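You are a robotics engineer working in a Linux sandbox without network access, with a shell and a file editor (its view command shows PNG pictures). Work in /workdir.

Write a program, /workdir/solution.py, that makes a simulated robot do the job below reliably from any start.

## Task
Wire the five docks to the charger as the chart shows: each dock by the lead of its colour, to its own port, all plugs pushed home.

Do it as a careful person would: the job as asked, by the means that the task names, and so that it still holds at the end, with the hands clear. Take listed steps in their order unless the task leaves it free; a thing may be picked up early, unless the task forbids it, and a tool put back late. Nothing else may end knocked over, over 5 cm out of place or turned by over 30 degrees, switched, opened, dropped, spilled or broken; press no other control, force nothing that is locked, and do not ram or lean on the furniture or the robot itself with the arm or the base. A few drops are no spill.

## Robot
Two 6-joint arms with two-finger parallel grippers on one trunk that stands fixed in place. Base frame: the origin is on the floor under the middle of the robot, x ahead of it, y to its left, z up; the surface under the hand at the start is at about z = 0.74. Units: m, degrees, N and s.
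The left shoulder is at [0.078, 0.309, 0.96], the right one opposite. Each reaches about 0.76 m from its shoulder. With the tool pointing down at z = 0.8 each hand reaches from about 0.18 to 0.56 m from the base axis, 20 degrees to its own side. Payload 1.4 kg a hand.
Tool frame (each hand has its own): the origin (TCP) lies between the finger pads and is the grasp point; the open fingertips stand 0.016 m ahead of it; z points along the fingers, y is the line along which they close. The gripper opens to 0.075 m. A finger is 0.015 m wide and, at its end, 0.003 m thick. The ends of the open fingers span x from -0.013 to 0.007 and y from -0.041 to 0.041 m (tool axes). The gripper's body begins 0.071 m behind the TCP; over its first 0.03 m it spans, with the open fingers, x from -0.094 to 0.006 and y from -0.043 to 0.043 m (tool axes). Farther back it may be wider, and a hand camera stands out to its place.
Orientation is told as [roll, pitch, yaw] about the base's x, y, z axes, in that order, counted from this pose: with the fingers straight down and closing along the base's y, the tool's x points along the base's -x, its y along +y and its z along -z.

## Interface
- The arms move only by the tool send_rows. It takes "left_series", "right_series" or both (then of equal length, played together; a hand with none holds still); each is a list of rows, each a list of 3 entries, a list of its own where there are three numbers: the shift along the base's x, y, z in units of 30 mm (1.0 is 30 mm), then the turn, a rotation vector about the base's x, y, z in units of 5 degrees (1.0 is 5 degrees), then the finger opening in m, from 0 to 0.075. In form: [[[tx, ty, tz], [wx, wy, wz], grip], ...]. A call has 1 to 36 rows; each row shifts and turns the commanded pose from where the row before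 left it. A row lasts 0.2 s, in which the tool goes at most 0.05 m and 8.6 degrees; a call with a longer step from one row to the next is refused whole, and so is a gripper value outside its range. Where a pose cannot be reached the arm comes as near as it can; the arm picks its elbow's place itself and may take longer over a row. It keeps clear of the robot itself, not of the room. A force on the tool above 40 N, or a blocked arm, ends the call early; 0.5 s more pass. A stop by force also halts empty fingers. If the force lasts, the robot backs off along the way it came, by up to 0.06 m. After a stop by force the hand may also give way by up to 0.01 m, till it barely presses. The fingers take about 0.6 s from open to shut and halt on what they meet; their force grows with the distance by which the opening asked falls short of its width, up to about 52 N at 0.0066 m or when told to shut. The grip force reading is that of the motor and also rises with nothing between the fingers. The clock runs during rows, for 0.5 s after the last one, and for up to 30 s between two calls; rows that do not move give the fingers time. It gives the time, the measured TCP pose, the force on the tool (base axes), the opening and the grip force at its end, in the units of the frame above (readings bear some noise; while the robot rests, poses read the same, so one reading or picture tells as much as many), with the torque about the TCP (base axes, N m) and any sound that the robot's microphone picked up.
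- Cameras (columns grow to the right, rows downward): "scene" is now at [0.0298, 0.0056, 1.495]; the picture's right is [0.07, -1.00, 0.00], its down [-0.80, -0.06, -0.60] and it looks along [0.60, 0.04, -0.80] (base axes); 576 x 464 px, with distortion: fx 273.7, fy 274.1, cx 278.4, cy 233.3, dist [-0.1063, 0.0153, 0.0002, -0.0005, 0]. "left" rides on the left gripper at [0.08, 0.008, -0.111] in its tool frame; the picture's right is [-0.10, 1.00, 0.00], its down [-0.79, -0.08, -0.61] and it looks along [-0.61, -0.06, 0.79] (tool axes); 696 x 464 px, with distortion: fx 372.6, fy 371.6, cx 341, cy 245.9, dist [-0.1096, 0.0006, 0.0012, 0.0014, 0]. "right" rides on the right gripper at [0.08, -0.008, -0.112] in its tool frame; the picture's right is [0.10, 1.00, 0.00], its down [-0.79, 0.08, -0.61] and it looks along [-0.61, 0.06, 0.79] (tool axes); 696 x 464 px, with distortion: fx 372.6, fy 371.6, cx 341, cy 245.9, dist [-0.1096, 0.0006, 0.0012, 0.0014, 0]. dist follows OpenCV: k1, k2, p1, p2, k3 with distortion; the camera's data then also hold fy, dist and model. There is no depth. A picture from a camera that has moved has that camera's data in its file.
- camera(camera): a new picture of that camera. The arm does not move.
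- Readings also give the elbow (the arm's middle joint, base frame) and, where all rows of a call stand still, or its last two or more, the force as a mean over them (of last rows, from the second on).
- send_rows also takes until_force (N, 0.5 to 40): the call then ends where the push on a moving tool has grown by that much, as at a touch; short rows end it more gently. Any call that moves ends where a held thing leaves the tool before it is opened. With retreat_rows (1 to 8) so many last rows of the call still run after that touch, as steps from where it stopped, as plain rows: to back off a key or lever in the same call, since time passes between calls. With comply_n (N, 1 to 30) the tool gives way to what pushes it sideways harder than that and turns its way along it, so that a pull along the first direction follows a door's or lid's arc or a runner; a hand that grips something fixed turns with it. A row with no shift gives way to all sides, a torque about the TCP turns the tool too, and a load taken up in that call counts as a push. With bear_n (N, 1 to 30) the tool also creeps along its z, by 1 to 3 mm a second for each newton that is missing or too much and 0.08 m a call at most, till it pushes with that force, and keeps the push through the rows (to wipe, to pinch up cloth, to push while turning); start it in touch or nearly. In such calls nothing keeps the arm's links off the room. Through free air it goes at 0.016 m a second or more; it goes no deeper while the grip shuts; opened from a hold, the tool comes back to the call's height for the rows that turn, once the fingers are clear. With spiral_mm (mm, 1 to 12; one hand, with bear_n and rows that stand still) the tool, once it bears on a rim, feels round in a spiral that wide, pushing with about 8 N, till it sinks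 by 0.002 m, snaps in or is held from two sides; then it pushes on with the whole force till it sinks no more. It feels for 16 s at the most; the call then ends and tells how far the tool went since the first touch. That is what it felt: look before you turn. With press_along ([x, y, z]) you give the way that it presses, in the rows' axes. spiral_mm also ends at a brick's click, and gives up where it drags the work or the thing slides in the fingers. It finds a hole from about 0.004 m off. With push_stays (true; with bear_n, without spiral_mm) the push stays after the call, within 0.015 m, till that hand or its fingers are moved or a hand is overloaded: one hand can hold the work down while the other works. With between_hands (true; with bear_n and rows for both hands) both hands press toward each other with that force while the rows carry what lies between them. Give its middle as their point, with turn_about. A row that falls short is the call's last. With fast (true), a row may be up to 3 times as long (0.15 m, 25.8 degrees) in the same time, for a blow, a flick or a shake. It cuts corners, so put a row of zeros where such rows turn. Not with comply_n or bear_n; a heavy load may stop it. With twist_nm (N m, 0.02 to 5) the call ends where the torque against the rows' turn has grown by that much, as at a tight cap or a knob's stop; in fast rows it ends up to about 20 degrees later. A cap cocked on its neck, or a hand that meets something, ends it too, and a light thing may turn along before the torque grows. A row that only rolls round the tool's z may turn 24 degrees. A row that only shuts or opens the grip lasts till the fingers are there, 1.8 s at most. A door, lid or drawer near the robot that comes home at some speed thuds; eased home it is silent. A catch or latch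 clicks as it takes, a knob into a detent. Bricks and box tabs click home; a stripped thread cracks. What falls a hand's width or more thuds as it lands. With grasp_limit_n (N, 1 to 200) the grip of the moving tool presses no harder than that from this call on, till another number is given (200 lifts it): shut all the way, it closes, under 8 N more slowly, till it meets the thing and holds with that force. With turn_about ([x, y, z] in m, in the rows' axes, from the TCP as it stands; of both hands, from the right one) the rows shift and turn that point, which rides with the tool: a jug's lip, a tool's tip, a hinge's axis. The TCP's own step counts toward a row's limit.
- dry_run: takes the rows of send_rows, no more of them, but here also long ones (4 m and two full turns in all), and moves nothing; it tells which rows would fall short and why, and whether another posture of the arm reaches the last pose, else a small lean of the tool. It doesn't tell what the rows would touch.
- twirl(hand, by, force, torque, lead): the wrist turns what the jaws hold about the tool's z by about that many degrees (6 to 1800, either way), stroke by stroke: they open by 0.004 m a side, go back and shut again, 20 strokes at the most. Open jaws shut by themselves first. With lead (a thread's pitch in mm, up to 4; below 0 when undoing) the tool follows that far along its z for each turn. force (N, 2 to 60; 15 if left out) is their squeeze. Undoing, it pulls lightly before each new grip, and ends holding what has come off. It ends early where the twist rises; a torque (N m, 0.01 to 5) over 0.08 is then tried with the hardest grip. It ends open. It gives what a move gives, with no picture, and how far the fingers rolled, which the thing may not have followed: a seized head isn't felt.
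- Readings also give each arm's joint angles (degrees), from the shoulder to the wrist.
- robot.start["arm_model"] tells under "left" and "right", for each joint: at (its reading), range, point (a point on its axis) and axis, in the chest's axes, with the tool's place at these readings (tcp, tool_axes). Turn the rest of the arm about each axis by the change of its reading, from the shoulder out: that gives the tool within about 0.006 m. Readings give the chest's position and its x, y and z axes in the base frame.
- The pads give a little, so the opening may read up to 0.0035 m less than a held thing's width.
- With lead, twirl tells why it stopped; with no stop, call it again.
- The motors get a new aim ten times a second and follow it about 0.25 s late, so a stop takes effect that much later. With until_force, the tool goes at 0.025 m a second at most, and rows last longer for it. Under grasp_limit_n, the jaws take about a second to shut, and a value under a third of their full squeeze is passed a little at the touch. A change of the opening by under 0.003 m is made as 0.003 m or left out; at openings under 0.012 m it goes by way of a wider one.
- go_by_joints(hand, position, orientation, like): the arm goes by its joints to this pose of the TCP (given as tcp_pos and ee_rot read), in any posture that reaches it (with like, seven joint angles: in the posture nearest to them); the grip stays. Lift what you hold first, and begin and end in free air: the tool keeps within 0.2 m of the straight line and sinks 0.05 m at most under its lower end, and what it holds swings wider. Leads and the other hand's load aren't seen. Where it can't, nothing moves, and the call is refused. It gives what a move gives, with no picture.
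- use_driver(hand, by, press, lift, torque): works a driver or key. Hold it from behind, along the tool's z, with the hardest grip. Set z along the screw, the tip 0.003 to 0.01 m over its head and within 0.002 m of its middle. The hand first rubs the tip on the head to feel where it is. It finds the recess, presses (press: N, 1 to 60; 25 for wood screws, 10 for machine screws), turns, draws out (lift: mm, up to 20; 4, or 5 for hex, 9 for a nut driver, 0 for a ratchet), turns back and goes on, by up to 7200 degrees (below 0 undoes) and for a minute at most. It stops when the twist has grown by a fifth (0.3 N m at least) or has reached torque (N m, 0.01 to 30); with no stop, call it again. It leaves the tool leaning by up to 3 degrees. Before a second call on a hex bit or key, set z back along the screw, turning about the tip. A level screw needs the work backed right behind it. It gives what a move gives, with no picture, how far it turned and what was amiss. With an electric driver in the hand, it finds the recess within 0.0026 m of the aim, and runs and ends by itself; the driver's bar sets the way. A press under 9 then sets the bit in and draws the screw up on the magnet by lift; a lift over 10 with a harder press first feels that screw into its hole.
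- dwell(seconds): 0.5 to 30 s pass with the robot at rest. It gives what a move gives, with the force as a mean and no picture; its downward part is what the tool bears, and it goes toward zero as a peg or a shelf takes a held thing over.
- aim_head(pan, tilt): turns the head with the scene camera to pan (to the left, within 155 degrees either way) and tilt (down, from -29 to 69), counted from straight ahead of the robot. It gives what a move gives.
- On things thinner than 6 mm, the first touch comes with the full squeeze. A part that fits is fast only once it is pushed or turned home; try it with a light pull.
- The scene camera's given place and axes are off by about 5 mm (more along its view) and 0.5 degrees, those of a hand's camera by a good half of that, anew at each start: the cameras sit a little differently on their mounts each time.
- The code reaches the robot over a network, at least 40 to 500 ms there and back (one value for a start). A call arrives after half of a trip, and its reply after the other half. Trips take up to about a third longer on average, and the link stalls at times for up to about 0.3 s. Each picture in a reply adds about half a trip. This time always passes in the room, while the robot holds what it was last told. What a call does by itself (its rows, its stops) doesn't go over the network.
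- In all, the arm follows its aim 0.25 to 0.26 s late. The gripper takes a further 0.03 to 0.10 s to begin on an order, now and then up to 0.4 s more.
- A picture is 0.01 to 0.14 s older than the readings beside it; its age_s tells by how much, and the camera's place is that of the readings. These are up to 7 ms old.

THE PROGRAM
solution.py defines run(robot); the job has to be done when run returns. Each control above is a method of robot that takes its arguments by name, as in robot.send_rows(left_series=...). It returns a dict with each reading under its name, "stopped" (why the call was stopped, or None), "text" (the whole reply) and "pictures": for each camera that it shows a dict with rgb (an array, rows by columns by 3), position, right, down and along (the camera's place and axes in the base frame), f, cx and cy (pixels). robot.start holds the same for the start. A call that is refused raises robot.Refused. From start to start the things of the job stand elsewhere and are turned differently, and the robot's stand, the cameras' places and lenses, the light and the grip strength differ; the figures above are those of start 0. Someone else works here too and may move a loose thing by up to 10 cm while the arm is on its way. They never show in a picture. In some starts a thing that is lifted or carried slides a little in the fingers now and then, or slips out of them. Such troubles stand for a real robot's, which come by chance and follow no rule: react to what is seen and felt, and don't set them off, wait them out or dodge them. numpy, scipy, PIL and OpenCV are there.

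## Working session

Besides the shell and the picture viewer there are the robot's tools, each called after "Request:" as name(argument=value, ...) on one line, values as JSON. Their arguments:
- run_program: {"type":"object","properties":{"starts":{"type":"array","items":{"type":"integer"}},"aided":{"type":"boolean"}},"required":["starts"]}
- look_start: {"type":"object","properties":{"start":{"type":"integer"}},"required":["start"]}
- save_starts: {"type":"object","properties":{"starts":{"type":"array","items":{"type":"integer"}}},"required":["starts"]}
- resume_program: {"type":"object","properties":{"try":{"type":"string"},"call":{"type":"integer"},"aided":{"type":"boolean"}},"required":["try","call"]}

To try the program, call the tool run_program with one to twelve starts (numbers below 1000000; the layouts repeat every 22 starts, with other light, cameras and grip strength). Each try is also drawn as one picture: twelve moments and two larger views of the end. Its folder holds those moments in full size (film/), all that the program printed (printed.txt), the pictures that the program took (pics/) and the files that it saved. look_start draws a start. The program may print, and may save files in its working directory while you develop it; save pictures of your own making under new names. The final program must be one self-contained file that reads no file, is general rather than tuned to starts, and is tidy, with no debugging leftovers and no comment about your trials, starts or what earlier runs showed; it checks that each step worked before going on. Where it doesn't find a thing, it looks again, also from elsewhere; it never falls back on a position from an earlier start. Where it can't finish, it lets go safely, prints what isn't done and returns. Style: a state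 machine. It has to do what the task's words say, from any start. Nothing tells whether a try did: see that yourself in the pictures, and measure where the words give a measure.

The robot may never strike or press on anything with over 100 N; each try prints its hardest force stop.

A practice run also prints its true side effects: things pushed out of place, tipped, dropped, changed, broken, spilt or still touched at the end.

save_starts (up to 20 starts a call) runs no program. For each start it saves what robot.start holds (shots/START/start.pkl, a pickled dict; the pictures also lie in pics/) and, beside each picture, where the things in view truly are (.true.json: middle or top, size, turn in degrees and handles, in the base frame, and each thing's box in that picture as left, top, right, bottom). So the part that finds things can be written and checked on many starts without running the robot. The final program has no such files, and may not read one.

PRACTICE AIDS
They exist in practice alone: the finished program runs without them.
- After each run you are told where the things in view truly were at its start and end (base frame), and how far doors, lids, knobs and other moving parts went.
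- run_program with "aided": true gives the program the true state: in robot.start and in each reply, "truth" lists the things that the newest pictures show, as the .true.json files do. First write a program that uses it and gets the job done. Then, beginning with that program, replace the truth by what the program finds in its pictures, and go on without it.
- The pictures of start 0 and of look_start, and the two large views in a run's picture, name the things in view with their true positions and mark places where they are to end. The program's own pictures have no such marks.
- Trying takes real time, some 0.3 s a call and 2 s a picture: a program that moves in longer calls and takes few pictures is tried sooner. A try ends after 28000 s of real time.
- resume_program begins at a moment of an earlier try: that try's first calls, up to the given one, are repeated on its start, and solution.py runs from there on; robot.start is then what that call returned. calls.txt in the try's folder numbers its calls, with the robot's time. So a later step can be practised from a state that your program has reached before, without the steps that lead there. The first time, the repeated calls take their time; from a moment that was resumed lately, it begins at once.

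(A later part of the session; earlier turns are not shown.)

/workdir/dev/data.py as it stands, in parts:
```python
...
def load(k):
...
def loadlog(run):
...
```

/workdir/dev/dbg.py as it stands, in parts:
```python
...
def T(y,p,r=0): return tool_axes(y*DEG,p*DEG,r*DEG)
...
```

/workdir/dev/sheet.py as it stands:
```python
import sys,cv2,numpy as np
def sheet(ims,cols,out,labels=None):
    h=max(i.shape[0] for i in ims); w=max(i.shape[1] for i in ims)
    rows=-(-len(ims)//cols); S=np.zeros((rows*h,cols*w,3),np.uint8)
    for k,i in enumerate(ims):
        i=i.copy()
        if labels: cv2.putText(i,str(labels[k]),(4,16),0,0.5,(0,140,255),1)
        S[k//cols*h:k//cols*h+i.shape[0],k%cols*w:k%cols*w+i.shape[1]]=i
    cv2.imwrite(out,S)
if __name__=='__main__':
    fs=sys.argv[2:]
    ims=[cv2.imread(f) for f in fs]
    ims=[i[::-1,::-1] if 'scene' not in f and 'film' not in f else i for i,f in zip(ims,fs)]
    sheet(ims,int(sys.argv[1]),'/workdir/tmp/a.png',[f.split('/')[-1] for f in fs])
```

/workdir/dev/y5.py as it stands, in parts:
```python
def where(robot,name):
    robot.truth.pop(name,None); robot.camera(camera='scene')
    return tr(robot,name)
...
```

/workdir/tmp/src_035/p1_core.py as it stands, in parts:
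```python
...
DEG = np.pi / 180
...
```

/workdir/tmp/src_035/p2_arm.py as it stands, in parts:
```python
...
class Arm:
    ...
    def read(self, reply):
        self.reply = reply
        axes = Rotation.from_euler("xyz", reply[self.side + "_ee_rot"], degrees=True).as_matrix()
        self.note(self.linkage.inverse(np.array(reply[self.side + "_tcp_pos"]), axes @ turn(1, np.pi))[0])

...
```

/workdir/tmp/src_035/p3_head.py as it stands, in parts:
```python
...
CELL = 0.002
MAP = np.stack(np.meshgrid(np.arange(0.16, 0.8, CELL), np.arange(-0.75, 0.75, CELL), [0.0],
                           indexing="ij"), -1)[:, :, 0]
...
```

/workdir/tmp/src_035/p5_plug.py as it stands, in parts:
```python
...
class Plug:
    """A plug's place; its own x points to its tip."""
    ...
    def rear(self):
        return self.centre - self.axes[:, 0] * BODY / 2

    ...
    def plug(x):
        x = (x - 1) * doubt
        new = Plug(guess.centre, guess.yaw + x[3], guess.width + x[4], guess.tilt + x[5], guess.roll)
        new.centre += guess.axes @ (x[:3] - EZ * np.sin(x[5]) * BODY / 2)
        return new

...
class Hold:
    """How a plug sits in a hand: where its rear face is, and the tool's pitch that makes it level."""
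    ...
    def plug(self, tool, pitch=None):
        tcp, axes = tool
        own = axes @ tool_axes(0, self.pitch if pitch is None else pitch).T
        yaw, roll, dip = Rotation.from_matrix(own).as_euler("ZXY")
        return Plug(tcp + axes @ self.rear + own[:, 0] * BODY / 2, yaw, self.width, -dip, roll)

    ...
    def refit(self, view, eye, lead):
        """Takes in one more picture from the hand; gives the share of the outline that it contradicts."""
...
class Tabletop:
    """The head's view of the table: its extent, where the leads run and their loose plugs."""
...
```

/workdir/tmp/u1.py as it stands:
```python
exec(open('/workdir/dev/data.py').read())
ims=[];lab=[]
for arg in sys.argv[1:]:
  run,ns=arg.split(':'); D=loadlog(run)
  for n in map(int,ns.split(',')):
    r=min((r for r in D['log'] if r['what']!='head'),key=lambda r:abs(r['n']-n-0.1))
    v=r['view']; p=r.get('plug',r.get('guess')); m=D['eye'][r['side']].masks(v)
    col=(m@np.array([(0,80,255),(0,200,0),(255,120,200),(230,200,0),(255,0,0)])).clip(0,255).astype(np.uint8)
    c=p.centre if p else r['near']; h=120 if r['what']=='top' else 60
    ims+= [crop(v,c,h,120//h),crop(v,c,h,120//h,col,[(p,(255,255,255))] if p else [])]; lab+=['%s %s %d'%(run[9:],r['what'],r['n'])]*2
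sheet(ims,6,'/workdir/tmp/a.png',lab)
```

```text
truly, at the start (base frame, m): blue lead middle [0.433, 0.131, 0.742]; blue flat plug middle [0.426, 0.377, 0.745], turned 2.0 degrees; blue small plug middle [0.44, -0.115, 0.745], turned -178.0 degrees; green lead middle [0.336, 0.055, 0.743]; green flat plug middle [0.328, 0.301, 0.746], turned 2.0 degrees; green small plug middle [0.336, -0.19, 0.745], turned 178.0 degrees; pink lead middle [0.516, 0.023, 0.742]; pink small plug middle [0.462, -0.217, 0.745], turned 167.0 degrees; yellow lead middle [0.373, 0.047, 0.742]; yellow flat plug middle [0.383, 0.29, 0.745], turned 5.0 degrees; yellow small plug middle [0.369, -0.198, 0.745], turned 178.0 degrees; red lead middle [0.359, 0.143, 0.743]; red flat plug middle [0.328, 0.385, 0.745], turned 8.0 degrees; red small plug middle [0.4, -0.097, 0.745], turned -168.0 degrees; cordless flosser middle [0.533, 0.39, 0.881], turned -90.0 degrees; cordless face brush middle [0.613, -0.15, 0.865], turned -90.0 degrees
truly, at the end (base frame, m): blue lead middle [0.425, 0.294, 0.755]; blue flat plug middle [0.551, 0.131, 0.774], turned -90.0 degrees; blue small plug middle [0.471, 0.48, 0.773], turned -89.0 degrees; green lead middle [0.396, 0.255, 0.759]; green flat plug middle [0.551, 0.167, 0.773], turned -90.0 degrees; green small plug middle [0.469, 0.39, 0.774], turned -90.0 degrees; pink lead middle [0.43, -0.037, 0.753]; pink flat plug middle [0.551, 0.059, 0.774], turned -90.0 degrees; pink small plug middle [0.551, -0.15, 0.774], turned -90.0 degrees; yellow lead middle [0.441, -0.092, 0.756]; yellow flat plug middle [0.551, 0.095, 0.774], turned -89.0 degrees; yellow small plug middle [0.471, -0.29, 0.774], turned -91.0 degrees; red lead middle [0.45,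 -0.173, 0.766]; red flat plug middle [0.551, 0.023, 0.773], turned -89.0 degrees; red small plug middle [0.47, -0.379, 0.774], turned -92.0 degrees; cordless toothbrush middle [0.533, 0.48, 0.883], turned -90.0 degrees
chart: the blue lead joins dock 1 and port 2, from the left
chart: the green lead joins dock 2 and port 1, from the left
chart: the pink lead joins dock 3 and port 4, from the left
chart: the yellow lead joins dock 4 and port 3, from the left
chart: the red lead joins dock 5 and port 5, from the left
the red lead's dock plug is home
the yellow lead's dock plug is home
the pink lead's dock plug is home
the red lead's charger plug is home
the yellow lead's charger plug is home
the pink lead's charger plug is home
the blue lead's dock plug is home
the blue lead's charger plug is home
the green lead's dock plug is home
the green lead's charger plug is home
all five docks are wired

start 21: the program ran to its end; ended at 863 s after 375 calls; force stops 0; side effects: none; picture: runs/036_start21/film.png
truly, at the start (base frame, m): blue lead middle [0.322, 0.057, 0.742]; blue flat plug middle [0.286, 0.299, 0.745], turned 7.0 degrees; blue small plug middle [0.353, -0.186, 0.745], turned -176.0 degrees; green lead middle [0.229, -0.109, 0.742]; green flat plug middle [0.224, 0.137, 0.745], turned 1.0 degrees; green small plug middle [0.234, -0.354, 0.745], turned -179.0 degrees; pink lead middle [0.367, -0.062, 0.742]; pink flat plug middle [0.381, 0.183, 0.745], turned -3.0 degrees; pink small plug middle [0.355, -0.308, 0.745], turned 176.0 degrees; yellow lead middle [0.307, 0.012, 0.743]; yellow flat plug middle [0.333, 0.255, 0.745], turned -5.0 degrees; yellow small plug middle [0.279, -0.229, 0.745], turned 174.0 degrees; red lead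 middle [0.3, -0.09, 0.744]; red flat plug middle [0.302, 0.149, 0.748], turned -6.0 degrees; red small plug middle [0.293, -0.329, 0.745], turned 174.0 degrees; cordless face brush middle [0.513, -0.25, 0.865], turned -90.0 degrees
truly, at the end (base frame, m): blue lead middle [0.355, 0.214, 0.752]; blue flat plug middle [0.451, 0.031, 0.773], turned 90.0 degrees; blue small plug middle [0.371, 0.38, 0.774], turned -90.0 degrees; green lead middle [0.298, 0.154, 0.759]; green flat plug middle [0.451, 0.067, 0.774], turned -90.0 degrees; green small plug middle [0.37, 0.29, 0.774], turned -90.0 degrees; pink lead middle [0.33, -0.137, 0.754]; pink flat plug middle [0.451, -0.041, 0.774], turned -90.0 degrees; pink small plug middle [0.451, -0.25, 0.774], turned -90.0 degrees; yellow lead middle [0.34, -0.19, 0.757]; yellow flat plug middle [0.451, -0.005, 0.774], turned -90.0 degrees; yellow small plug middle [0.371, -0.39, 0.774], turned -91.0 degrees; red lead middle [0.349, -0.273, 0.766]; red flat plug middle [0.451, -0.077, 0.774], turned -89.0 degrees; red small plug middle [0.369, -0.479, 0.774], turned -92.0 degrees; cordless nail buffer middle [0.433, -0.48, 0.861], turned -90.0 degrees
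chart: the blue lead joins dock 1 and port 2, from the left
chart: the green lead joins dock 2 and port 1, from the left
chart: the pink lead joins dock 3 and port 4, from the left
chart: the yellow lead joins dock 4 and port 3, from the left
chart: the red lead joins dock 5 and port 5, from the left
the red lead's dock plug is home
the yellow lead's dock plug is home
the pink lead's dock plug is home
the red lead's charger plug is home
the yellow lead's charger plug is home
the pink lead's charger plug is home
the blue lead's dock plug is home
the blue lead's charger plug is home
the green lead's dock plug is home
the green lead's charger plug is home
all five docks are wired
```

```bash
cd /workdir; ls runs/036_start16 runs/036_start16/pics | head -30; head -30 runs/036_start16/say.txt; cat dev/data.py; cat tmp/v2.py
```

```text
runs/036_start16:
calls.txt
film
film.png
log.pkl
pics
printed.txt
say.txt
solution.py

runs/036_start16/pics:
000_left.json
000_left.png
000_right.json
000_right.png
000_scene.json
000_scene.png
005_scene.json
005_scene.png
007_left.json
007_left.png
010_left.json
010_left.png
012_left.json
012_left.png
015_left.json
015_left.png
017_left.json
017_left.png
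021_right.json
-- find_layout #0 t=0 
-- measure_sockets #4 t=8 
!! SETBACK a socket was not found
-- recover #40 t=90 
-- find_layout #40 t=90 
-- measure_sockets #42 t=92 
!! SETBACK the left hand sees too few sockets
-- recover #50 t=109 
-- find_layout #50 t=109 
-- measure_sockets #53 t=117 
!! SETBACK a socket was not found
-- recover #89 t=199 
-- find_layout #89 t=199 
-- measure_sockets #91 t=202 
!! SETBACK a socket was not found
-- recover #127 t=284 
-- find_layout #127 t=284 
-- measure_sockets #129 t=286 
!! SETBACK a socket was not found
-- recover #165 t=367 
-- find_layout #165 t=367 
-- measure_sockets #167 t=369 
!! SETBACK a socket was not found
-- recover #203 t=450 
-- find_layout #203 t=450 
-- measure_sockets #205 t=452 
!! SETBACK the left hand sees too few sockets
-- recover #213 t=469 
-- find_layout #213 t=469 
-- measure_sockets #216 t=477 
import pickle,sys,glob,os
for f in sorted(glob.glob('/workdir/src/p*.py')): exec(compile(open(f).read(),f,'exec'))
sys.path.insert(0,'/workdir/dev')
from sheet import sheet
np.set_printoptions(precision=4,suppress=True,linewidth=200)
LAY=pickle.load(open('/workdir/tmp/lay.pkl','rb'))
STARTS=[1,2,3,4,6,8,9,10,13,17]
class Fake:
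    def __init__(s,start): s.start=start
def load(k):
    D=pickle.load(open(f'/workdir/runs/024_start{k}/data.pkl','rb')); out=dict(scene=[],left=[],right=[],d=D['d'],start=D['start'])
    out['arms']={s:Arm(Fake(D['start']),s) for s in SIDES}
    for s,tag,p in D['log']:
        p['rgb']=cv2.imdecode(p['rgb'],1)
        if s=='scene': v=View(p)
        else:
            v=View.__new__(View); v.__dict__.update(p); out['arms'][s].place(v)
        v.tag=tag; out[s].append(v)
    return out
def bgr(a): return np.ascontiguousarray(a[...,::-1])
def loadlog(run):
    D=pickle.load(open(f'/workdir/runs/{run}/log.pkl','rb'))
    D['arms']={s:Arm(Fake(D['start']),s) for s in SIDES}
    for s in SIDES: D['arms'][s].model=D['models'][s]
    D['eye']={}
    for k,e in D.get('eyes',{}).items():
        D['eye'][k]=Eye.__new__(Eye); D['eye'][k].__dict__.update(e)
    def mk(d):
        p=Plug.__new__(Plug); p.__dict__.update(d); return p
    for r in D['log']:
        v=View.__new__(View); v.__dict__.update(r['view']); v.rgb=cv2.imdecode(v.rgb,1); r['side']=v.arm; v.arm=D['arms'].get(v.arm); r.setdefault('held',r.get('what')=='hold'); r['view']=v
        for k in('guess','plug'):
            if k in r: r[k]=mk(r[k])
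    return D
def crop(v,point,half=60,z=4,img=None,plugs=()):
    img=v.rgb if img is None else img
    c=v.project(point).round().astype(int)
    M=np.array([[z,0,-z*(c[0]-half)],[0,z,-z*(c[1]-half)]],float)
    out=cv2.warpAffine(img,M,(2*half*z,2*half*z),flags=cv2.INTER_CUBIC)
    out=bgr(out) if out.ndim==3 else cv2.cvtColor((out.clip(0,1)*255).astype(np.uint8),cv2.COLOR_GRAY2BGR)
    for p,col in plugs:
        for part in (SIGNS*np.array([BODY,p.width,THICK])/2,BOOT):
            uv=(v.project(p.centre+part@p.axes.T)-c+half)*z
            cv2.polylines(out,[cv2.convexHull(uv.round().astype(np.int32))],True,col,1)
    return out
exec(open('/workdir/dev/data.py').read())
# call-numbered pictures: RUN:n,n
import re
ims=[];lab=[]
for arg in sys.argv[2:]:
  run,ns=arg.split(':')
  cams=[int(l.split()[0]) for l in open(f'/workdir/runs/{run}/calls.txt') if 'camera' in l]
  pics=sorted((p for p in glob.glob(f'/workdir/runs/{run}/pics/*.png') if not os.path.basename(p).startswith('000')),key=lambda p:int(os.path.basename(p).split('_')[0]))
  print(len(cams),len(pics))
  for n in map(int,ns.split(',')):
    k=int(np.argmin(abs(np.array(cams)-n))); ims.append(cv2.resize(cv2.imread(pics[k]),(696,464))); lab.append('%s %d'%(run,cams[k]))
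sheet(ims,int(sys.argv[1]),'/workdir/tmp/a.png',lab)
```

```bash
cd /workdir && python3 dev/brief.py 036_start9 | cut -c1-600 | head -40; python3 tmp/v9.py 036_start17
```

```text
 socket err 1.2 [6, 7, 8, 7, 6, 6, 8, 8, 7, 6]
Rs #64 at [0.321 -0.274] yaw -90 w 11.8 grip right -12 flip stage [0.36 -0.24] -45 low 0.01 0.0121
Rs #76 at [0.361 -0.242] yaw -45 w 12.0 grip right 43 low 0.01 0.0121 align#86 [-1.3 2.2] [-0 0.4] push *snap
Ys #99 at [0.263 -0.272] yaw -90 w 12.4 grip right -12 flip stage [0.36 -0.24] -45 low 0.01 0.0121
Ys #111 at [0.359 -0.243] yaw -46 w 12.2 ttilt -1 grip right 43 low 0.01 0.0121 align#121 [0.4 -0.3] push STOP r12 r the arm was blocked STOP r10 r the arm was blocked *snap
Ps #136 at [0.387 -0.271] yaw -89 w 12.4 grip right 38 low 0.01 0.0121 align#146 [0.1 0.2] [0.2 0.3] push *snap
Gf #159 at [0.249 0.314] yaw 89 w 16.0 grip left 0 stage [0.255 0.6] 0 tow low 0.01 0.016 *thud, thud
Bf #173 at [0.293 0.365] yaw 98 w 15.8 grip left 0 stage [0.3 0.63] 75 tow land [-2.1 -2.8 -1.2] fixed low 0.01 0.016
Rf #188 at [0.335 0.008] yaw 95 w 16.2 FLANKED grip right 0 stage [0.375 -0.03] 75 low 0.01 0.016
Rf #200 at [0.376 -0.029] yaw 72 w 16.4 ttilt -3 grip right 43 low 0.02 0.016 align#210 [-0.3 0.2] push *snap
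Yf #220 at [0.239 0.079] yaw 98 w 16.4 grip right 43 low 0.22 0.016 align#230 [-0.9 0.2] push *snap
Pf #244 at [0.38 0.221] yaw 89 w 16.4 grip right 43 low 0.01 0.016 align#255 [-0.4 0.6] push *snap
Bs #265 at [0.285 0.147] yaw -90 w 12.2 grip left 43 low 0.03 0.0121 align#275 [0.3 0.4] push *snap
Bf #285 at [0.3 0.648] yaw 28 w 16.5 grip left 43 low 0.06 0.016 align#295 [-1.9 3.6] [2 -0.4] [4.1 -3.7] [-2.8 2.6] [-2.1 1.6] [1.1 0.2] push *snap
Gs #320 notseen near [0.21 -0.17] true [0.174, 0.257, 0.005] notseen near [0.21 -0.17] true [0.174, 0.257, 0.005] notseen near [0.21 -0.17] true [0.174, 0.257, 0.005] notseen near [0.21 -0.17] true [0.174, 0.257, 0.005] search#329 notseen near [0.33 -0.5] true [0.174, 0.257, 0.005] notseen near [0.33 -0.3] true [0.174, 0.257, 0.005] notseen near [0.33 -0.1] true [0.174, 0.257, 0.005] notseen near [0.33 0.1] true [0.174, 0.257, 0.005] notseen near [0.33 0.3] true [0.174, 0.257, 0.005] notseen near [0.33 0.5] true [0.174, 0.257, 0.005] tug#343 !! SETBACK no piece of the cord of Gs can be taken r
Gs #356 notseen near [0.21 -0.17] true [0.174, 0.257, 0.005] notseen near [0.21 -0.17] true [0.174, 0.257, 0.005] notseen near [0.21 -0.17] true [0.174, 0.257, 0.005] notseen near [0.21 -0.17] true [0.174, 0.257, 0.005] search#365 tug#365 !! SETBACK no piece of the cord of Gs can be taken recover#375
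Gs #378 notseen near [0.21 -0.17] true [0.174, 0.257, 0.005] notseen near [0.21 -0.17] true [0.174, 0.257, 0.005] notseen near [0.21 -0.17] true [0.174, 0.257, 0.005] notseen near [0.21 -0.17] true [0.174, 0.257, 0.005] search#387 notseen near [0.33 -0.5] true [0.174, 0.257, 0.005] notseen near [0.33 -0.3] true [0.174, 0.257, 0.005] notseen near [0.33 -0.1] true [0.174, 0.257, 0.005] notseen near [0.33 0.1] true [0.174, 0.257, 0.005] notseen near [0.33 0.3] true [0.174, 0.257, 0.005] notseen near [0.33 0.5] true [0.174, 0.257, 0.005] tug#401 !! SETBACK no piece of the cord of Gs can be taken r
Gs #414 notseen near [0.21 -0.17] true [0.174, 0.257, 0.005] notseen near [0.21 -0.17] true [0.174, 0.257, 0.005] notseen near [0.21 -0.17] true [0.174, 0.257, 0.005] notseen near [0.21 -0.17] true [0.174, 0.257, 0.005] search#423 tug#423 !! SETBACK no piece of the cord of Gs can be taken recover#433
Gs #436 notseen near [0.21 -0.17] true [0.174, 0.257, 0.005] notseen near [0.21 -0.17] true [0.174, 0.257, 0.005] notseen near [0.21 -0.17] true [0.174, 0.257, 0.005] notseen near [0.21 -0.17] true [0.174, 0.257, 0.005] search#445 notseen near [0.33 -0.5] true [0.174, 0.257, 0.005] notseen near [0.33 -0.3] true [0.174, 0.257, 0.005] notseen near [0.33 -0.1] true [0.174, 0.257, 0.005] notseen near [0.33 0.1] true [0.174, 0.257, 0.005] notseen near [0.33 0.3] true [0.174, 0.257, 0.005] notseen near [0.33 0.5] true [0.174, 0.257, 0.005] tug#459 !! SETBACK no piece of the cord of Gs can be taken r
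Gs #472 notseen near [0.21 -0.17] true [0.174, 0.257, 0.005] notseen near [0.21 -0.17] true [0.174, 0.257, 0.005] notseen near [0.21 -0.17] true [0.174, 0.257, 0.005] notseen near [0.21 -0.17] true [0.174, 0.257, 0.005] search#481 tug#481 !! SETBACK no piece of the cord of Gs can be taken recover#491
Gs #494 notseen near [0.21 -0.17] true [0.174, 0.257, 0.005] notseen near [0.21 -0.17] true [0.174, 0.257, 0.005] notseen near [0.21 -0.17] true [0.174, 0.257, 0.005] notseen near [0.21 -0.17] true [0.174, 0.257, 0.005] search#503 notseen near [0.33 -0.5] true [0.174, 0.257, 0.005] notseen near [0.33 -0.3] true [0.174, 0.257, 0.005] notseen near [0.33 -0.1] true [0.174, 0.257, 0.005] notseen near [0.33 0.1] true [0.174, 0.257, 0.005] notseen near [0.33 0.3] true [0.174, 0.257, 0.005] notseen near [0.33 0.5] true [0.174, 0.257, 0.005] tug#517 !! SETBACK no piece of the cord of Gs can be taken r
Gs #530 notseen near [0.21 -0.17] true [0.174, 0.257, 0.005] notseen near [0.21 -0.17] true [0.174, 0.257, 0.005] notseen near [0.21 -0.17] true [0.174, 0.257, 0.005] notseen near [0.21 -0.17] true [0.174, 0.257, 0.005] search#539 tug#539 !! SETBACK no piece of the cord of Gs can be taken recover#549
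Gs #552 notseen near [0.21 -0.17] true [0.174, 0.257, 0.005] notseen near [0.21 -0.17] true [0.174, 0.257, 0.005] notseen near [0.21 -0.17] true [0.174, 0.257, 0.005] notseen near [0.21 -0.17] true [0.174, 0.257, 0.005] search#561 notseen near [0.33 -0.5] true [0.174, 0.257, 0.005] notseen near [0.33 -0.3] true [0.174, 0.257, 0.005] notseen near [0.33 -0.1] true [0.174, 0.257, 0.005] notseen near [0.33 0.1] true [0.174, 0.257, 0.005] notseen near [0.33 0.3] true [0.174, 0.257, 0.005] notseen near [0.33 0.5] true [0.174, 0.257, 0.005] tug#575 !! SETBACK no piece of the cord of Gs can be taken r
Gs #588 notseen near [0.21 -0.17] true [0.174, 0.257, 0.005] notseen near [0.21 -0.17] true [0.174, 0.257, 0.005] notseen near [0.21 -0.17] true [0.174, 0.257, 0.005] notseen near [0.21 -0.17] true [0.174, 0.257, 0.005] search#597 tug#597 !! SETBACK no piece of the cord of Gs can be taken recover#607
Gs #610 notseen near [0.21 -0.17] true [0.174, 0.257, 0.005] notseen near [0.21 -0.17] true [0.174, 0.257, 0.005] notseen near [0.21 -0.17] true [0.174, 0.257, 0.005] notseen near [0.21 -0.17] true [0.174, 0.257, 0.005] search#619 notseen near [0.33 -0.5] true [0.174, 0.257, 0.005] notseen near [0.33 -0.3] true [0.174, 0.257, 0.005] notseen near [0.33 -0.1] true [0.174, 0.257, 0.005] notseen near [0.33 0.1] true [0.174, 0.257, 0.005] notseen near [0.33 0.3] true [0.174, 0.257, 0.005] notseen near [0.33 0.5] true [0.174, 0.257, 0.005] tug#633 !! SETBACK no piece of the cord of Gs can be taken r
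Gs #646 notseen near [0.21 -0.17] true [0.174, 0.257, 0.005] notseen near [0.21 -0.17] true [0.174, 0.257, 0.005] notseen near [0.21 -0.17] true [0.174, 0.257, 0.005] notseen near [0.21 -0.17] true [0.174, 0.257, 0.005] search#655 tug#655 !! SETBACK no piece of the cord of Gs can be taken recover#665
Gs #668 notseen near [0.21 -0.17] true [0.174, 0.257, 0.005] notseen near [0.21 -0.17] true [0.174, 0.257, 0.005] notseen near [0.21 -0.17] true [0.174, 0.257, 0.005] notseen near [0.21 -0.17] true [0.174, 0.257, 0.005] search#677 notseen near [0.33 -0.5] true [0.174, 0.257, 0.005] notseen near [0.33 -0.3] true [0.174, 0.257, 0.005] notseen near [0.33 -0.1] true [0.174, 0.257, 0.005] notseen near [0.33 0.1] true [0.174, 0.257, 0.005] notseen near [0.33 0.3] true [0.174, 0.257, 0.005] notseen near [0.33 0.5] true [0.174, 0.257, 0.005] tug#691 !! SETBACK no piece of the cord of Gs can be taken r
Gs #704 notseen near [0.21 -0.17] true [0.174, 0.257, 0.005] notseen near [0.21 -0.17] true [0.174, 0.257, 0.005] notseen near [0.21 -0.17] true [0.174, 0.257, 0.005] notseen near [0.21 -0.17] true [0.174, 0.257, 0.005] search#713 tug#713 !! SETBACK no piece of the cord of Gs can be taken recover#723
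Gs #726 notseen near [0.21 -0.17] true [0.174, 0.257, 0.005] notseen near [0.21 -0.17] true [0.174, 0.257, 0.005] notseen near [0.21 -0.17] true [0.174, 0.257, 0.005] notseen near [0.21 -0.17] true [0.174, 0.257, 0.005] search#735 notseen near [0.33 -0.5] true [0.174, 0.257, 0.005] notseen near [0.33 -0.3] true [0.174, 0.257, 0.005] notseen near [0.33 -0.1] true [0.174, 0.257, 0.005] notseen near [0.33 0.1] true [0.174, 0.257, 0.005] notseen near [0.33 0.3] true [0.174, 0.257, 0.005] notseen near [0.33 0.5] true [0.174, 0.257, 0.005] tug#749 !! SETBACK no piece of the cord of Gs can be taken r
Gs #762 notseen near [0.21 -0.17] true [0.174, 0.257, 0.005] notseen near [0.21 -0.17] true [0.174, 0.257, 0.005] notseen near [0.21 -0.17] true [0.174, 0.257, 0.005] notseen near [0.21 -0.17] true [0.174, 0.257, 0.005] search#771 tug#771 !! SETBACK no piece of the cord of Gs can be taken recover#781
Gf #784 notseen near [0.25 0.6] true [0.019, 0.503, 0.008] notseen near [0.25 0.6] true [0.019, 0.503, 0.008] search#788 notseen near [0.33 -0.5] true [0.019, 0.503, 0.008] notseen near [0.33 -0.3] true [0.019, 0.503, 0.008] notseen near [0.33 -0.1] true [0.019, 0.503, 0.008] notseen near [0.33 0.1] true [0.019, 0.503, 0.008] notseen near [0.33 0.3] true [0.019, 0.503, 0.008] notseen near [0.33 0.5] true [0.019, 0.503, 0.008] tug#802 !! SETBACK no piece of the cord of Gf can be taken recover#806
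Gf #809 notseen near [0.25 0.6] true [0.019, 0.503, 0.008] notseen near [0.25 0.6] true [0.019, 0.503, 0.008] search#813 tug#813 !! SETBACK no piece of the cord of Gf can be taken recover#817 TIME LIMIT END calls 817 sim 2210 real 2166 cpu 109 setbacks 18 seated 8 

start17 Ys rPUSH(91 d7 y0 t-1|e0,-0) SNAP
start17 Rs rPUSH(221 d7 y0 t-1|e-0,-1) SNAP
start17 Yf lPUSH(284 d8 y0 t1|e0,2) SNAP
start17 Ps rPUSH(371 d7 y0 t0|e0,1) SNAP
start17 Rf rPUSH(410 d8 y0 t-4|e0,3) (412 d5 y0 t-4|e0,4) (416 d5 y0 t-5|e0,3) rPUSH(422 d4 y0 t-6|e-0,2) (438 d4 y9 t-3|e9,-2) (442 d4 y9 t1|e9,2)
start17 Pf lPUSH(493 d9 y0 t-6|e0,1) (495 d9 y0 t-7|e-0,0) lPUSH(498 d8 y0 t-3|e0,2) (500 d4 y0 t-3|e1,2) SNAP
start17 Bf lPUSH(529 d7 y0 t1|e0,2) SNAP
start17 Bs lPUSH(610 d7 y0 t1|e-1,1) SNAP
start17 Gs lPUSH(645 d7 y0 t-1|e0,-1) SNAP
start17 Gf lPUSH(670 d7 y0 t0|e-0,2) SNAP
```

```bash
cd /workdir && python3 tmp/v2.py 2 036_start9:157,171,186,318
```

```text
301 301
```

View /workdir/tmp/a.png

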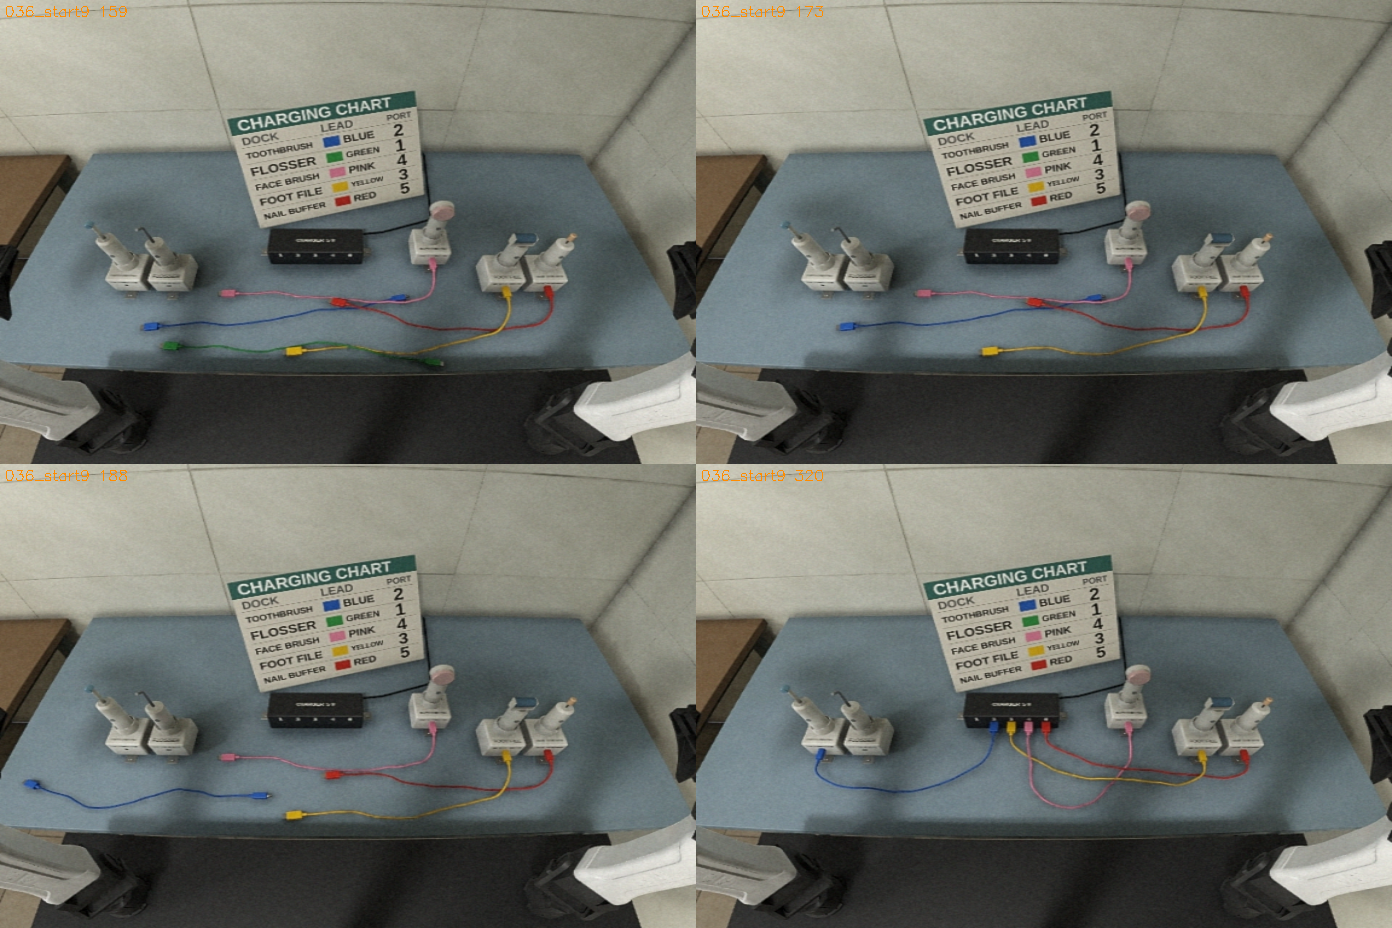

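```bash
cd /workdir && sed -n '160,175p' runs/036_start9/calls.txt | cut -c1-200; grep -n -A14 "locate #159" runs/036_start9/say.txt; python3 dev/brief.py 036_start17 385 470 -v | cut -c1-3500
```

```text
160 391.6 s send_rows
161 392.0 s camera
162 403.6 s send_rows
163 405.9 s send_rows
164 406.3 s camera
165 409.1 s send_rows
166 411.1 s send_rows
167 413.4 s send_rows
168 418.5 s send_rows
169 421.1 s send_rows
170 423.1 s send_rows
171 425.4 s send_rows
172 428.7 s send_rows
173 429.1 s camera
174 433.4 s send_rows
175 433.8 s camera
78:-- locate #159 t=387 Gf
79-    at [0.249 0.314] yaw 89 w 16.0 |err [-0. -3.  0.] yaw -0 ttilt 0
80--- plan #161 t=392 Gf
81-    grip left 0   stage [0.255 0.6  ] 0 tow
82--- grasp #161 t=392 Gf
83-    land [ 0.  -0.3 -0.6] 
84-    low 0.01 at [0.248 0.315] yaw 89 w 17.0 |err [  1.  -0. -41.] yaw -1 ttilt 0 width 0.016
85--- set_aside #167 t=413 Gf
86-HEARD thud, thud
87--- choose #171 t=425 Gf
88--- locate #173 t=429 Bf
89-    at [0.293 0.365] yaw 98 w 15.8 |err [ 0. -2.  0.] yaw -0 ttilt 0
90--- plan #175 t=433 Bf
91-    grip left 0   stage [0.3  0.63] 75 tow
92--- grasp #175 t=433 Bf
 set_aside#386
Rf #390 at [0.418 -0.03] yaw 79 w 16.3 |err [3 3 -2] yaw 3 ttilt -7 plan#393 grip right 43 grasp#393 land [0.5 0.4 -0] low 0.07 at [0.417 -0.03] yaw 73 w 17.0 |err [0 3 -39] yaw 0 ttilt -7 width 0.016 carry#399 hold #401 0.16 [11.3 -0.3 4.5] lp 49 tilt -4 true -4 align#401 hold #404 0.18 [11.5 -0.2 4.6] lp 48 tilt 3 true 2 miss [-1.2 0.2] true [1 -1 -0.2] shift [-0.8 0.1] score 0.81 hold #407 0.22 [13.2 -0.4 6.1] lp 45 tilt 6 true 0 miss [0.1 1] true [1 1 0] shift [-0.7 -0.1] score 0.79 hold #410 0.25 [13.7 -0.5 6.7] lp 44 tilt 3 true -4 miss [0.5 0.9] true [1 1 0.4] shift [-0.7 -0.1] score 0.78 push#410 hold #412 0.27 [14.1 -0.5 7] lp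 43 tilt 4 true -4 hold #414 0.26 [13.7 -0.5 6.6] lp 43 tilt 2 true -6 STOP r13 r the arm was blocked hold #416 0.27 [14.1 -0.5 7.1] lp 43 tilt 3 true -5 STOP r8 r 40 N hold #418 0.26 [13.7 -0.5 6.6] lp 43 tilt 1 true -8 hold #420 0.27 [14.1 -0.5 7.1] lp 43 tilt 3 true -5 STOP r8 r 40 N hold #422 0.26 [13.7 -0.5 6.6] lp 43 tilt 2 true -6 release#422 choose#426 inspect#427 Rf 0.01 3.7 OUT Rf 0.01 3.7 OUT reseat#431 land [0.5 -1.8 -1] low 0.01 at [0.495 0.024] yaw 9 w 17.0 |err [-1 4 1] yaw 0 ttilt -3 width 0.016 push#436 hold #438 0.10 [10.8 -0.3 4.4] lp 45 tilt -2 true -3 hold #440 0.11 [10.7 -0.2 4.3] lp 45 tilt 1 true 0 STOP r12 l the arm was blocked hold #442 0.10 [10.7 -0.3 4.3] lp 45 tilt 2 true 1 STOP r10 l 40 N hold #444 0.11 [10.8 -0.3 4.3] lp 45 tilt 1 true 0 hold #446 0.10 [10.7 -0.3 4.3] lp 45 tilt 3 true 2 STOP r10 l 40 N hold #448 0.11 [10.7 -0.3 4.3] lp 45 tilt 3 true 2 release#448 choose#452 inspect#453 Rf 0.01 3.1 OUT Rf 0.01 3.1 OUT choose#457
Pf #459 at [0.387 0.082] yaw 34 w 17.4 |err [-0 2 -3] yaw 3 ttilt -11 plan#461 grip left 43 grasp#461 land [0.9 0.2 0.5] low 0.14 at [0.387 0.082] yaw 31 w 17.0 |err [1 3 -37] yaw 0 ttilt -11 width 0.016 carry#467 hold #469 0.10 [12.3 -0.3 5] lp 51 tilt -5 true -9 align#469 hold #472 0.17 [12.2 -0 4.9] lp 52 tilt 2 true -3 miss [0.3 1.5] true [1 -0 -0.2] shift [0.3 0.5] score 0.78 hold #475 0.18 [11.7 -0.2 4.5] lp 52 tilt 1 true -6 miss [0.8 3.3] true [1 1 -0.4] shift [0.6 0.5] score 0.79 hold #478 0.17 [11.9 -0.2 4.7] lp 52 tilt 1 true -6 miss [-0.4 2.9] true [1 -1 -0.4] shift [0.5 0.1] score 0.79 hold #481 0.18 [11.7 -0.1 4.6] lp 52 tilt 1 true -6 miss [0.5 1.2] true [1 -0 -2.4] shift [0.4 0.3] score 0.78 hold #484 0.18 [11.9 -0.3 4.7] lp 52 tilt 1 true -6 miss [-0.8 -3.7] true [0 -1 -6.4] shift [0.5 0.5] score 0.78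 hold #487 0.19 [11.9 -0.2 4.6] lp 52 tilt 1 true -6 miss [-0.3 2.9] true [2 -0 -0.4] shift [0.5 0.1] score 0.79 hold #490 0.18 [11.6 -0.2 4.4] lp 52 tilt 0 true -6 miss [1.9 -0.8] true [0 2 -3.4] shift [0.3 0.3] score 0.79 hold #493 0.18 [12 -0.2 4.7] lp 52 tilt 1 true -6 miss [-0.6 -1] true [0 -1 -3.4] shift [0.4 0.4] score 0.78
```

```bash
cd /workdir && cat > tmp/w3.py <<'E'
exec(open('/workdir/dev/data.py').read())
for run in sys.argv[1:]:
    D=loadlog(run)
    h=[r for r in D['log'] if r['what']=='head']
    if not h: continue
    h=h[0]; T=Tabletop(h['view'],D['eye']['head'],h['boxes'])
    dock=D['sockets'][0]['point']
    e=[]
    for y in (-.5,-.25,0,.25,.5,.65):
        j=int((y+.75)/CELL); i=np.nonzero(T.inland[:,j]>0)[0]
        e.append(MAP[i[0],j,0] if len(i) else np.nan)
    j=np.nonzero(T.inland[int((dock[0]-.16)/CELL)]>0)[0]
    print(run,dock[:2].round(3),np.round(e,3),MAP[0,j[[0,-1]],1].round(2))
E
python3 tmp/w3.py $(ls runs | grep '^03[56]')
```

```text
035_start0 [0.482 0.38 ] [0.28  0.278 0.278 0.28  0.28  0.288] [-0.74  0.66]
035_start2 [0.482 0.53 ] [0.284 0.28  0.278 0.278 0.276 0.28 ] [-0.61  0.75]
035_start4 [0.384 0.38 ] [0.186 0.186 0.184 0.184 0.186 0.202] [-0.75  0.66]
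035_start5 [0.483 0.376] [0.284 0.282 0.282 0.282 0.282 0.294] [-0.75  0.58]
035_start6 [0.434 0.429] [0.234 0.232 0.232 0.232 0.232 0.236] [-0.71  0.71]
035_start7 [0.435 0.481] [0.234 0.23  0.23  0.232 0.232 0.24 ] [-0.66  0.74]
036_start10 [0.483 0.327] [0.276 0.276 0.276 0.276 0.278   nan] [-0.75  0.61]
036_start11 [0.482 0.38 ] [0.286 0.284 0.282 0.28  0.28  0.288] [-0.75  0.66]
036_start12 [0.436 0.53 ] [0.238 0.236 0.236 0.234 0.234 0.266] [-0.61  0.73]
036_start13 [0.431 0.379] [0.23  0.23  0.232 0.232 0.234 0.306] [-0.73  0.66]
036_start14 [0.483 0.33 ] [0.28  0.28  0.28  0.282 0.284   nan] [-0.74  0.61]
036_start17 [0.434 0.483] [0.222 0.216 0.22  0.226 0.23  0.234] [-0.66  0.75]
036_start18 [0.482 0.48 ] [0.282 0.28  0.28  0.278 0.278 0.284] [-0.66  0.75]
036_start20 [0.484 0.48 ] [0.288 0.288 0.286 0.286 0.284 0.288] [-0.66  0.75]
036_start21 [0.387 0.382] [0.19  0.19  0.188 0.188 0.19  0.196] [-0.75  0.66]
036_start9 [0.386 0.43 ] [0.19  0.188 0.188 0.186 0.188 0.198] [-0.71  0.71]
```

```bash
cd /workdir && python3 tmp/u1.py 036_start17:399,401,404,407,410,416,467,469,475,493,500,438
```

```text
(no output)
```

View /workdir/tmp/a.png

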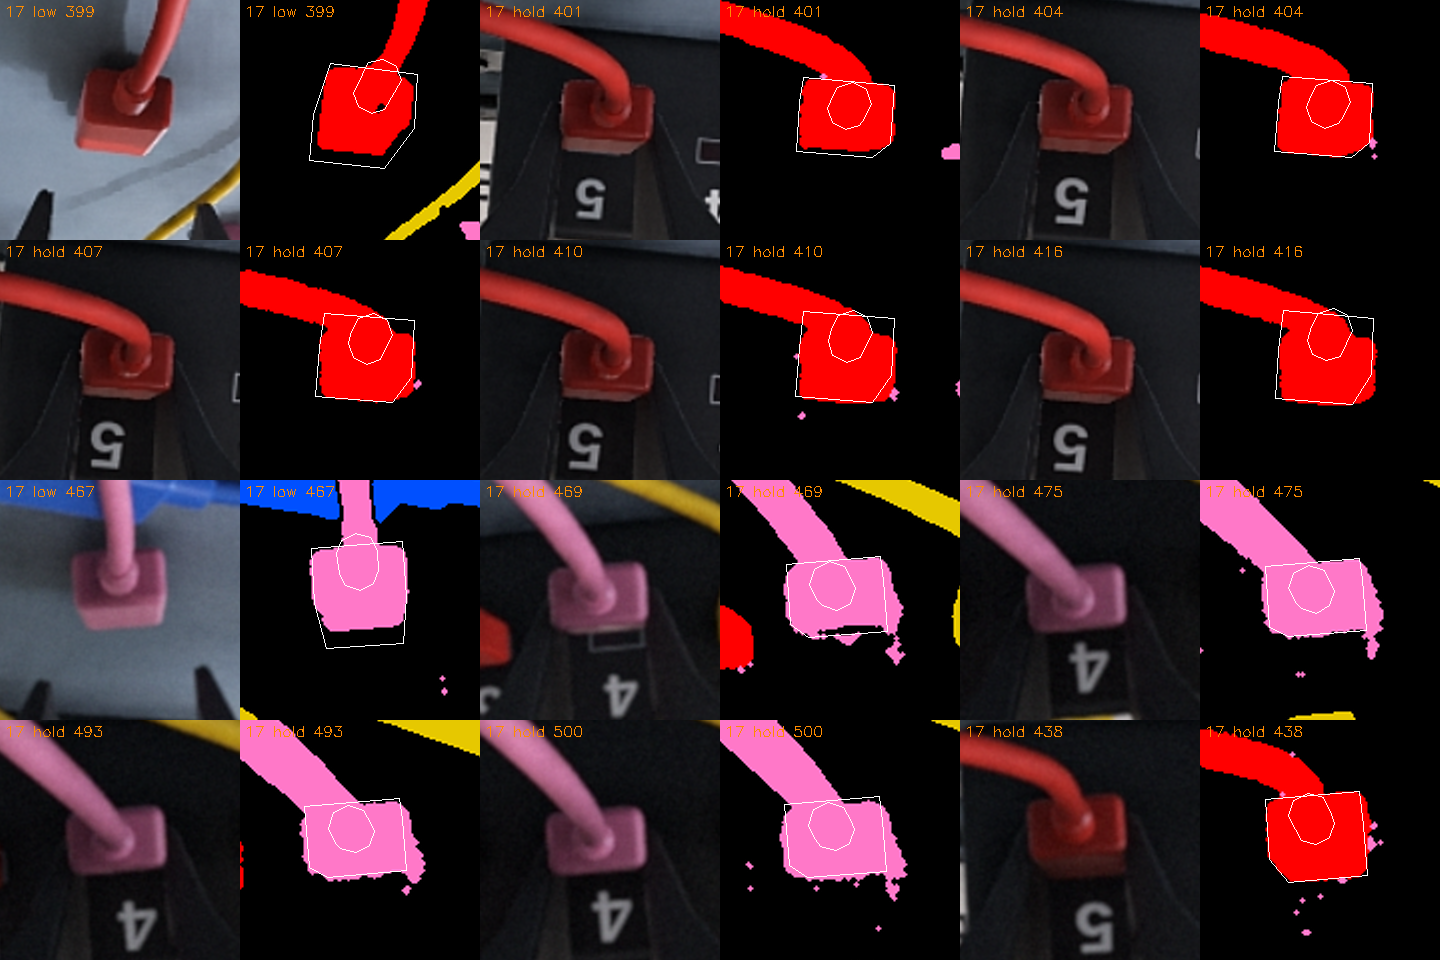

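```bash
cd /workdir && cat > tmp/w4.py <<'E'
exec(open('/workdir/dev/data.py').read())
# cache hold sequences and low views
SEQ=[];LOW=[]
for run in sys.argv[1:]:
    D=loadlog(run); first=True
    for r in D['log']:
        if r['what']=='low' and r['truth']:
            eye=D['eye'][r['side']]; v=r['view']; v.arm=None
            LOW.append(dict(run=run,n=r['n'],view=v,eye=eye,guess=r['guess'],plug=r['plug'],truth=r['truth'],lead=r['lead'],kind=r['kind']))
        if r['what']!='hold': first=True; continue
        if not r['truth']: continue
        v=r['view']; v.arm=None
        if first: SEQ.append([]); first=False
        SEQ[-1].append(dict(run=run,n=r['n'],view=v,eye=D['eye'][r['side']],guess=r['guess'],plug=r['plug'],truth=r['truth'],lead=r['lead'],kind=r['kind']))
SEQ=[s[:9] for s in SEQ]
print(len(SEQ),sum(map(len,SEQ)),len(LOW))
pickle.dump(SEQ,open('/workdir/tmp/seq.pkl','wb')); pickle.dump(LOW,open('/workdir/tmp/low.pkl','wb'))
E
python3 tmp/w4.py $(ls runs | grep '^03[56]' | grep -v -e start16 -e start19); ls -la tmp/seq.pkl tmp/low.pkl; free -g; df -h /workdir
```

```text
167 611 332
-rw-r--r-- 1 agent agent 322127254 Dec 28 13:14 tmp/low.pkl
-rw-r--r-- 1 agent agent 592831292 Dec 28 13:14 tmp/seq.pkl
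               total        used        free      shared  buff/cache   available
Mem:               3           0           1           0           2           3
Swap:              0           0           0
Filesystem      Size  Used Avail Use% Mounted on
/dev/vda        252G  8.7G   73G  11% /
```

```bash
cd /workdir && cat > tmp/w5.py <<'E'
exec(open('/workdir/dev/data.py').read())
SEQ=pickle.load(open('/workdir/tmp/seq.pkl','rb'))
W=float(sys.argv[1])
_m=Plug.misfit
def misfit(self,view,pixels,cover,glare=False):
    e,l=_m(self,view,pixels,cover,glare)
    return (np.where(e>0,W*e,e) if glare else e),l
Plug.misfit=misfit
R=[]
for s in SEQ:
    h=Hold(s[0]['guess'],s[0]['view'].tool)
    for k,r in enumerate(s):
        v=r['view']; err=h.refit(v,r['eye'],r['lead']); p=h.plug(v.tool)
        R.append((r['run'],r['n'],r['kind'],k,p.tilt/DEG,r['truth']['tilt']-90,err,h.pitch/DEG,h.rear[0]*1e3))
pickle.dump(R,open('/workdir/tmp/r_%s.pkl'%sys.argv[1],'wb'))
for kind in('flat','small'):
    e=np.array([r[4]-r[5] for r in R if r[2]==kind])
    print(W,kind,len(e),'median %.2f'%np.median(e),'pct',np.percentile(e,[2,10,25,75,90,98]).round(1),'err',np.percentile([r[6] for r in R if r[2]==kind],[50,90,99]).round(2))
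print([(r[0][2:],r[1],round(r[4]-r[5]),round(r[7])) for r in R if abs(r[4]-r[5]-1)>3.5])
E
(python3 tmp/w5.py 1 > tmp/o1 &  python3 tmp/w5.py 0.45 > tmp/o2; wait); cat tmp/o1 tmp/o2
```

```text
1.0 flat 368 median 1.18 pct [-1.2 -0.1  0.5  1.9  2.7  7. ] err [0.08 0.13 0.26]
1.0 small 243 median -0.41 pct [-13.3  -1.4  -0.9   0.3   1.    1.9] err [0.09 0.13 0.2 ]
[('5_start5', 532, -14, 57), ('5_start5', 540, -14, 57), ('5_start5', 543, -14, 57), ('5_start5', 602, -3, 45), ('5_start5', 613, -13, 57), ('5_start5', 616, -13, 57), ('5_start5', 625, -13, 57), ('5_start5', 662, -11, 57), ('6_start12', 296, 11, 32), ('6_start13', 267, -6, 32), ('6_start13', 270, -3, 29), ('6_start17', 407, 6, 45), ('6_start17', 410, 7, 45), ('6_start17', 412, 8, 43), ('6_start17', 414, 8, 43), ('6_start17', 416, 8, 43), ('6_start17', 418, 9, 43), ('6_start17', 420, 8, 43), ('6_start17', 475, 7, 52), ('6_start17', 478, 7, 52), ('6_start17', 481, 7, 52), ('6_start17', 484, 7, 52), ('6_start17', 487, 7, 52), ('6_start17', 490, 7, 52), ('6_start17', 493, 7, 52)]
0.45 flat 368 median 0.15 pct [-2.2 -1.  -0.4  0.7  1.4  3.1] err [0.02 0.03 0.04]
0.45 small 243 median -1.61 pct [-14.4  -2.6  -2.2  -1.   -0.4   0.6] err [0.03 0.04 0.07]
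[('5_start0', 349, -3, 45), ('5_start2', 355, -3, 45), ('5_start2', 403, -3, 45), ('5_start5', 527, -3, 45), ('5_start5', 532, -16, 58), ('5_start5', 540, -16, 58), ('5_start5', 543, -16, 59), ('5_start5', 602, -3, 45), ('5_start5', 608, -3, 45), ('5_start5', 613, -15, 58), ('5_start5', 616, -14, 58), ('5_start5', 625, -15, 58), ('5_start5', 662, -13, 58), ('5_start5', 715, -3, 45), ('5_start5', 718, -3, 45), ('5_start7', 158, -3, 44), ('5_start7', 446, -3, 44), ('6_start10', 365, -3, 45), ('6_start10', 368, -3, 45), ('6_start11', 79, -3, 45), ('6_start11', 392, -3, 45), ('6_start11', 398, -3, 45), ('6_start13', 267, -7, 33), ('6_start13', 270, -3, 29), ('6_start13', 403, -3, 45), ('6_start14', 74, -3, 46), ('6_start14', 426, -3, 45), ('6_start14', 549, -3, 45), ('6_start14', 552, -3, 46), ('6_start17', 362, -3, 45), ('6_start17', 371, -3, 45), ('6_start17', 475, 6, 53), ('6_start17', 478, 6, 53), ('6_start17', 481, 6, 53), ('6_start17', 484, 5, 53), ('6_start17', 487, 6, 53), ('6_start17', 490, 5, 53), ('6_start17', 493, 5, 54), ('6_start18', 82, -3, 44), ('6_start20', 315, -3, 45), ('6_start20', 359, -3, 45), ('6_start21', 310, -3, 45)]
```

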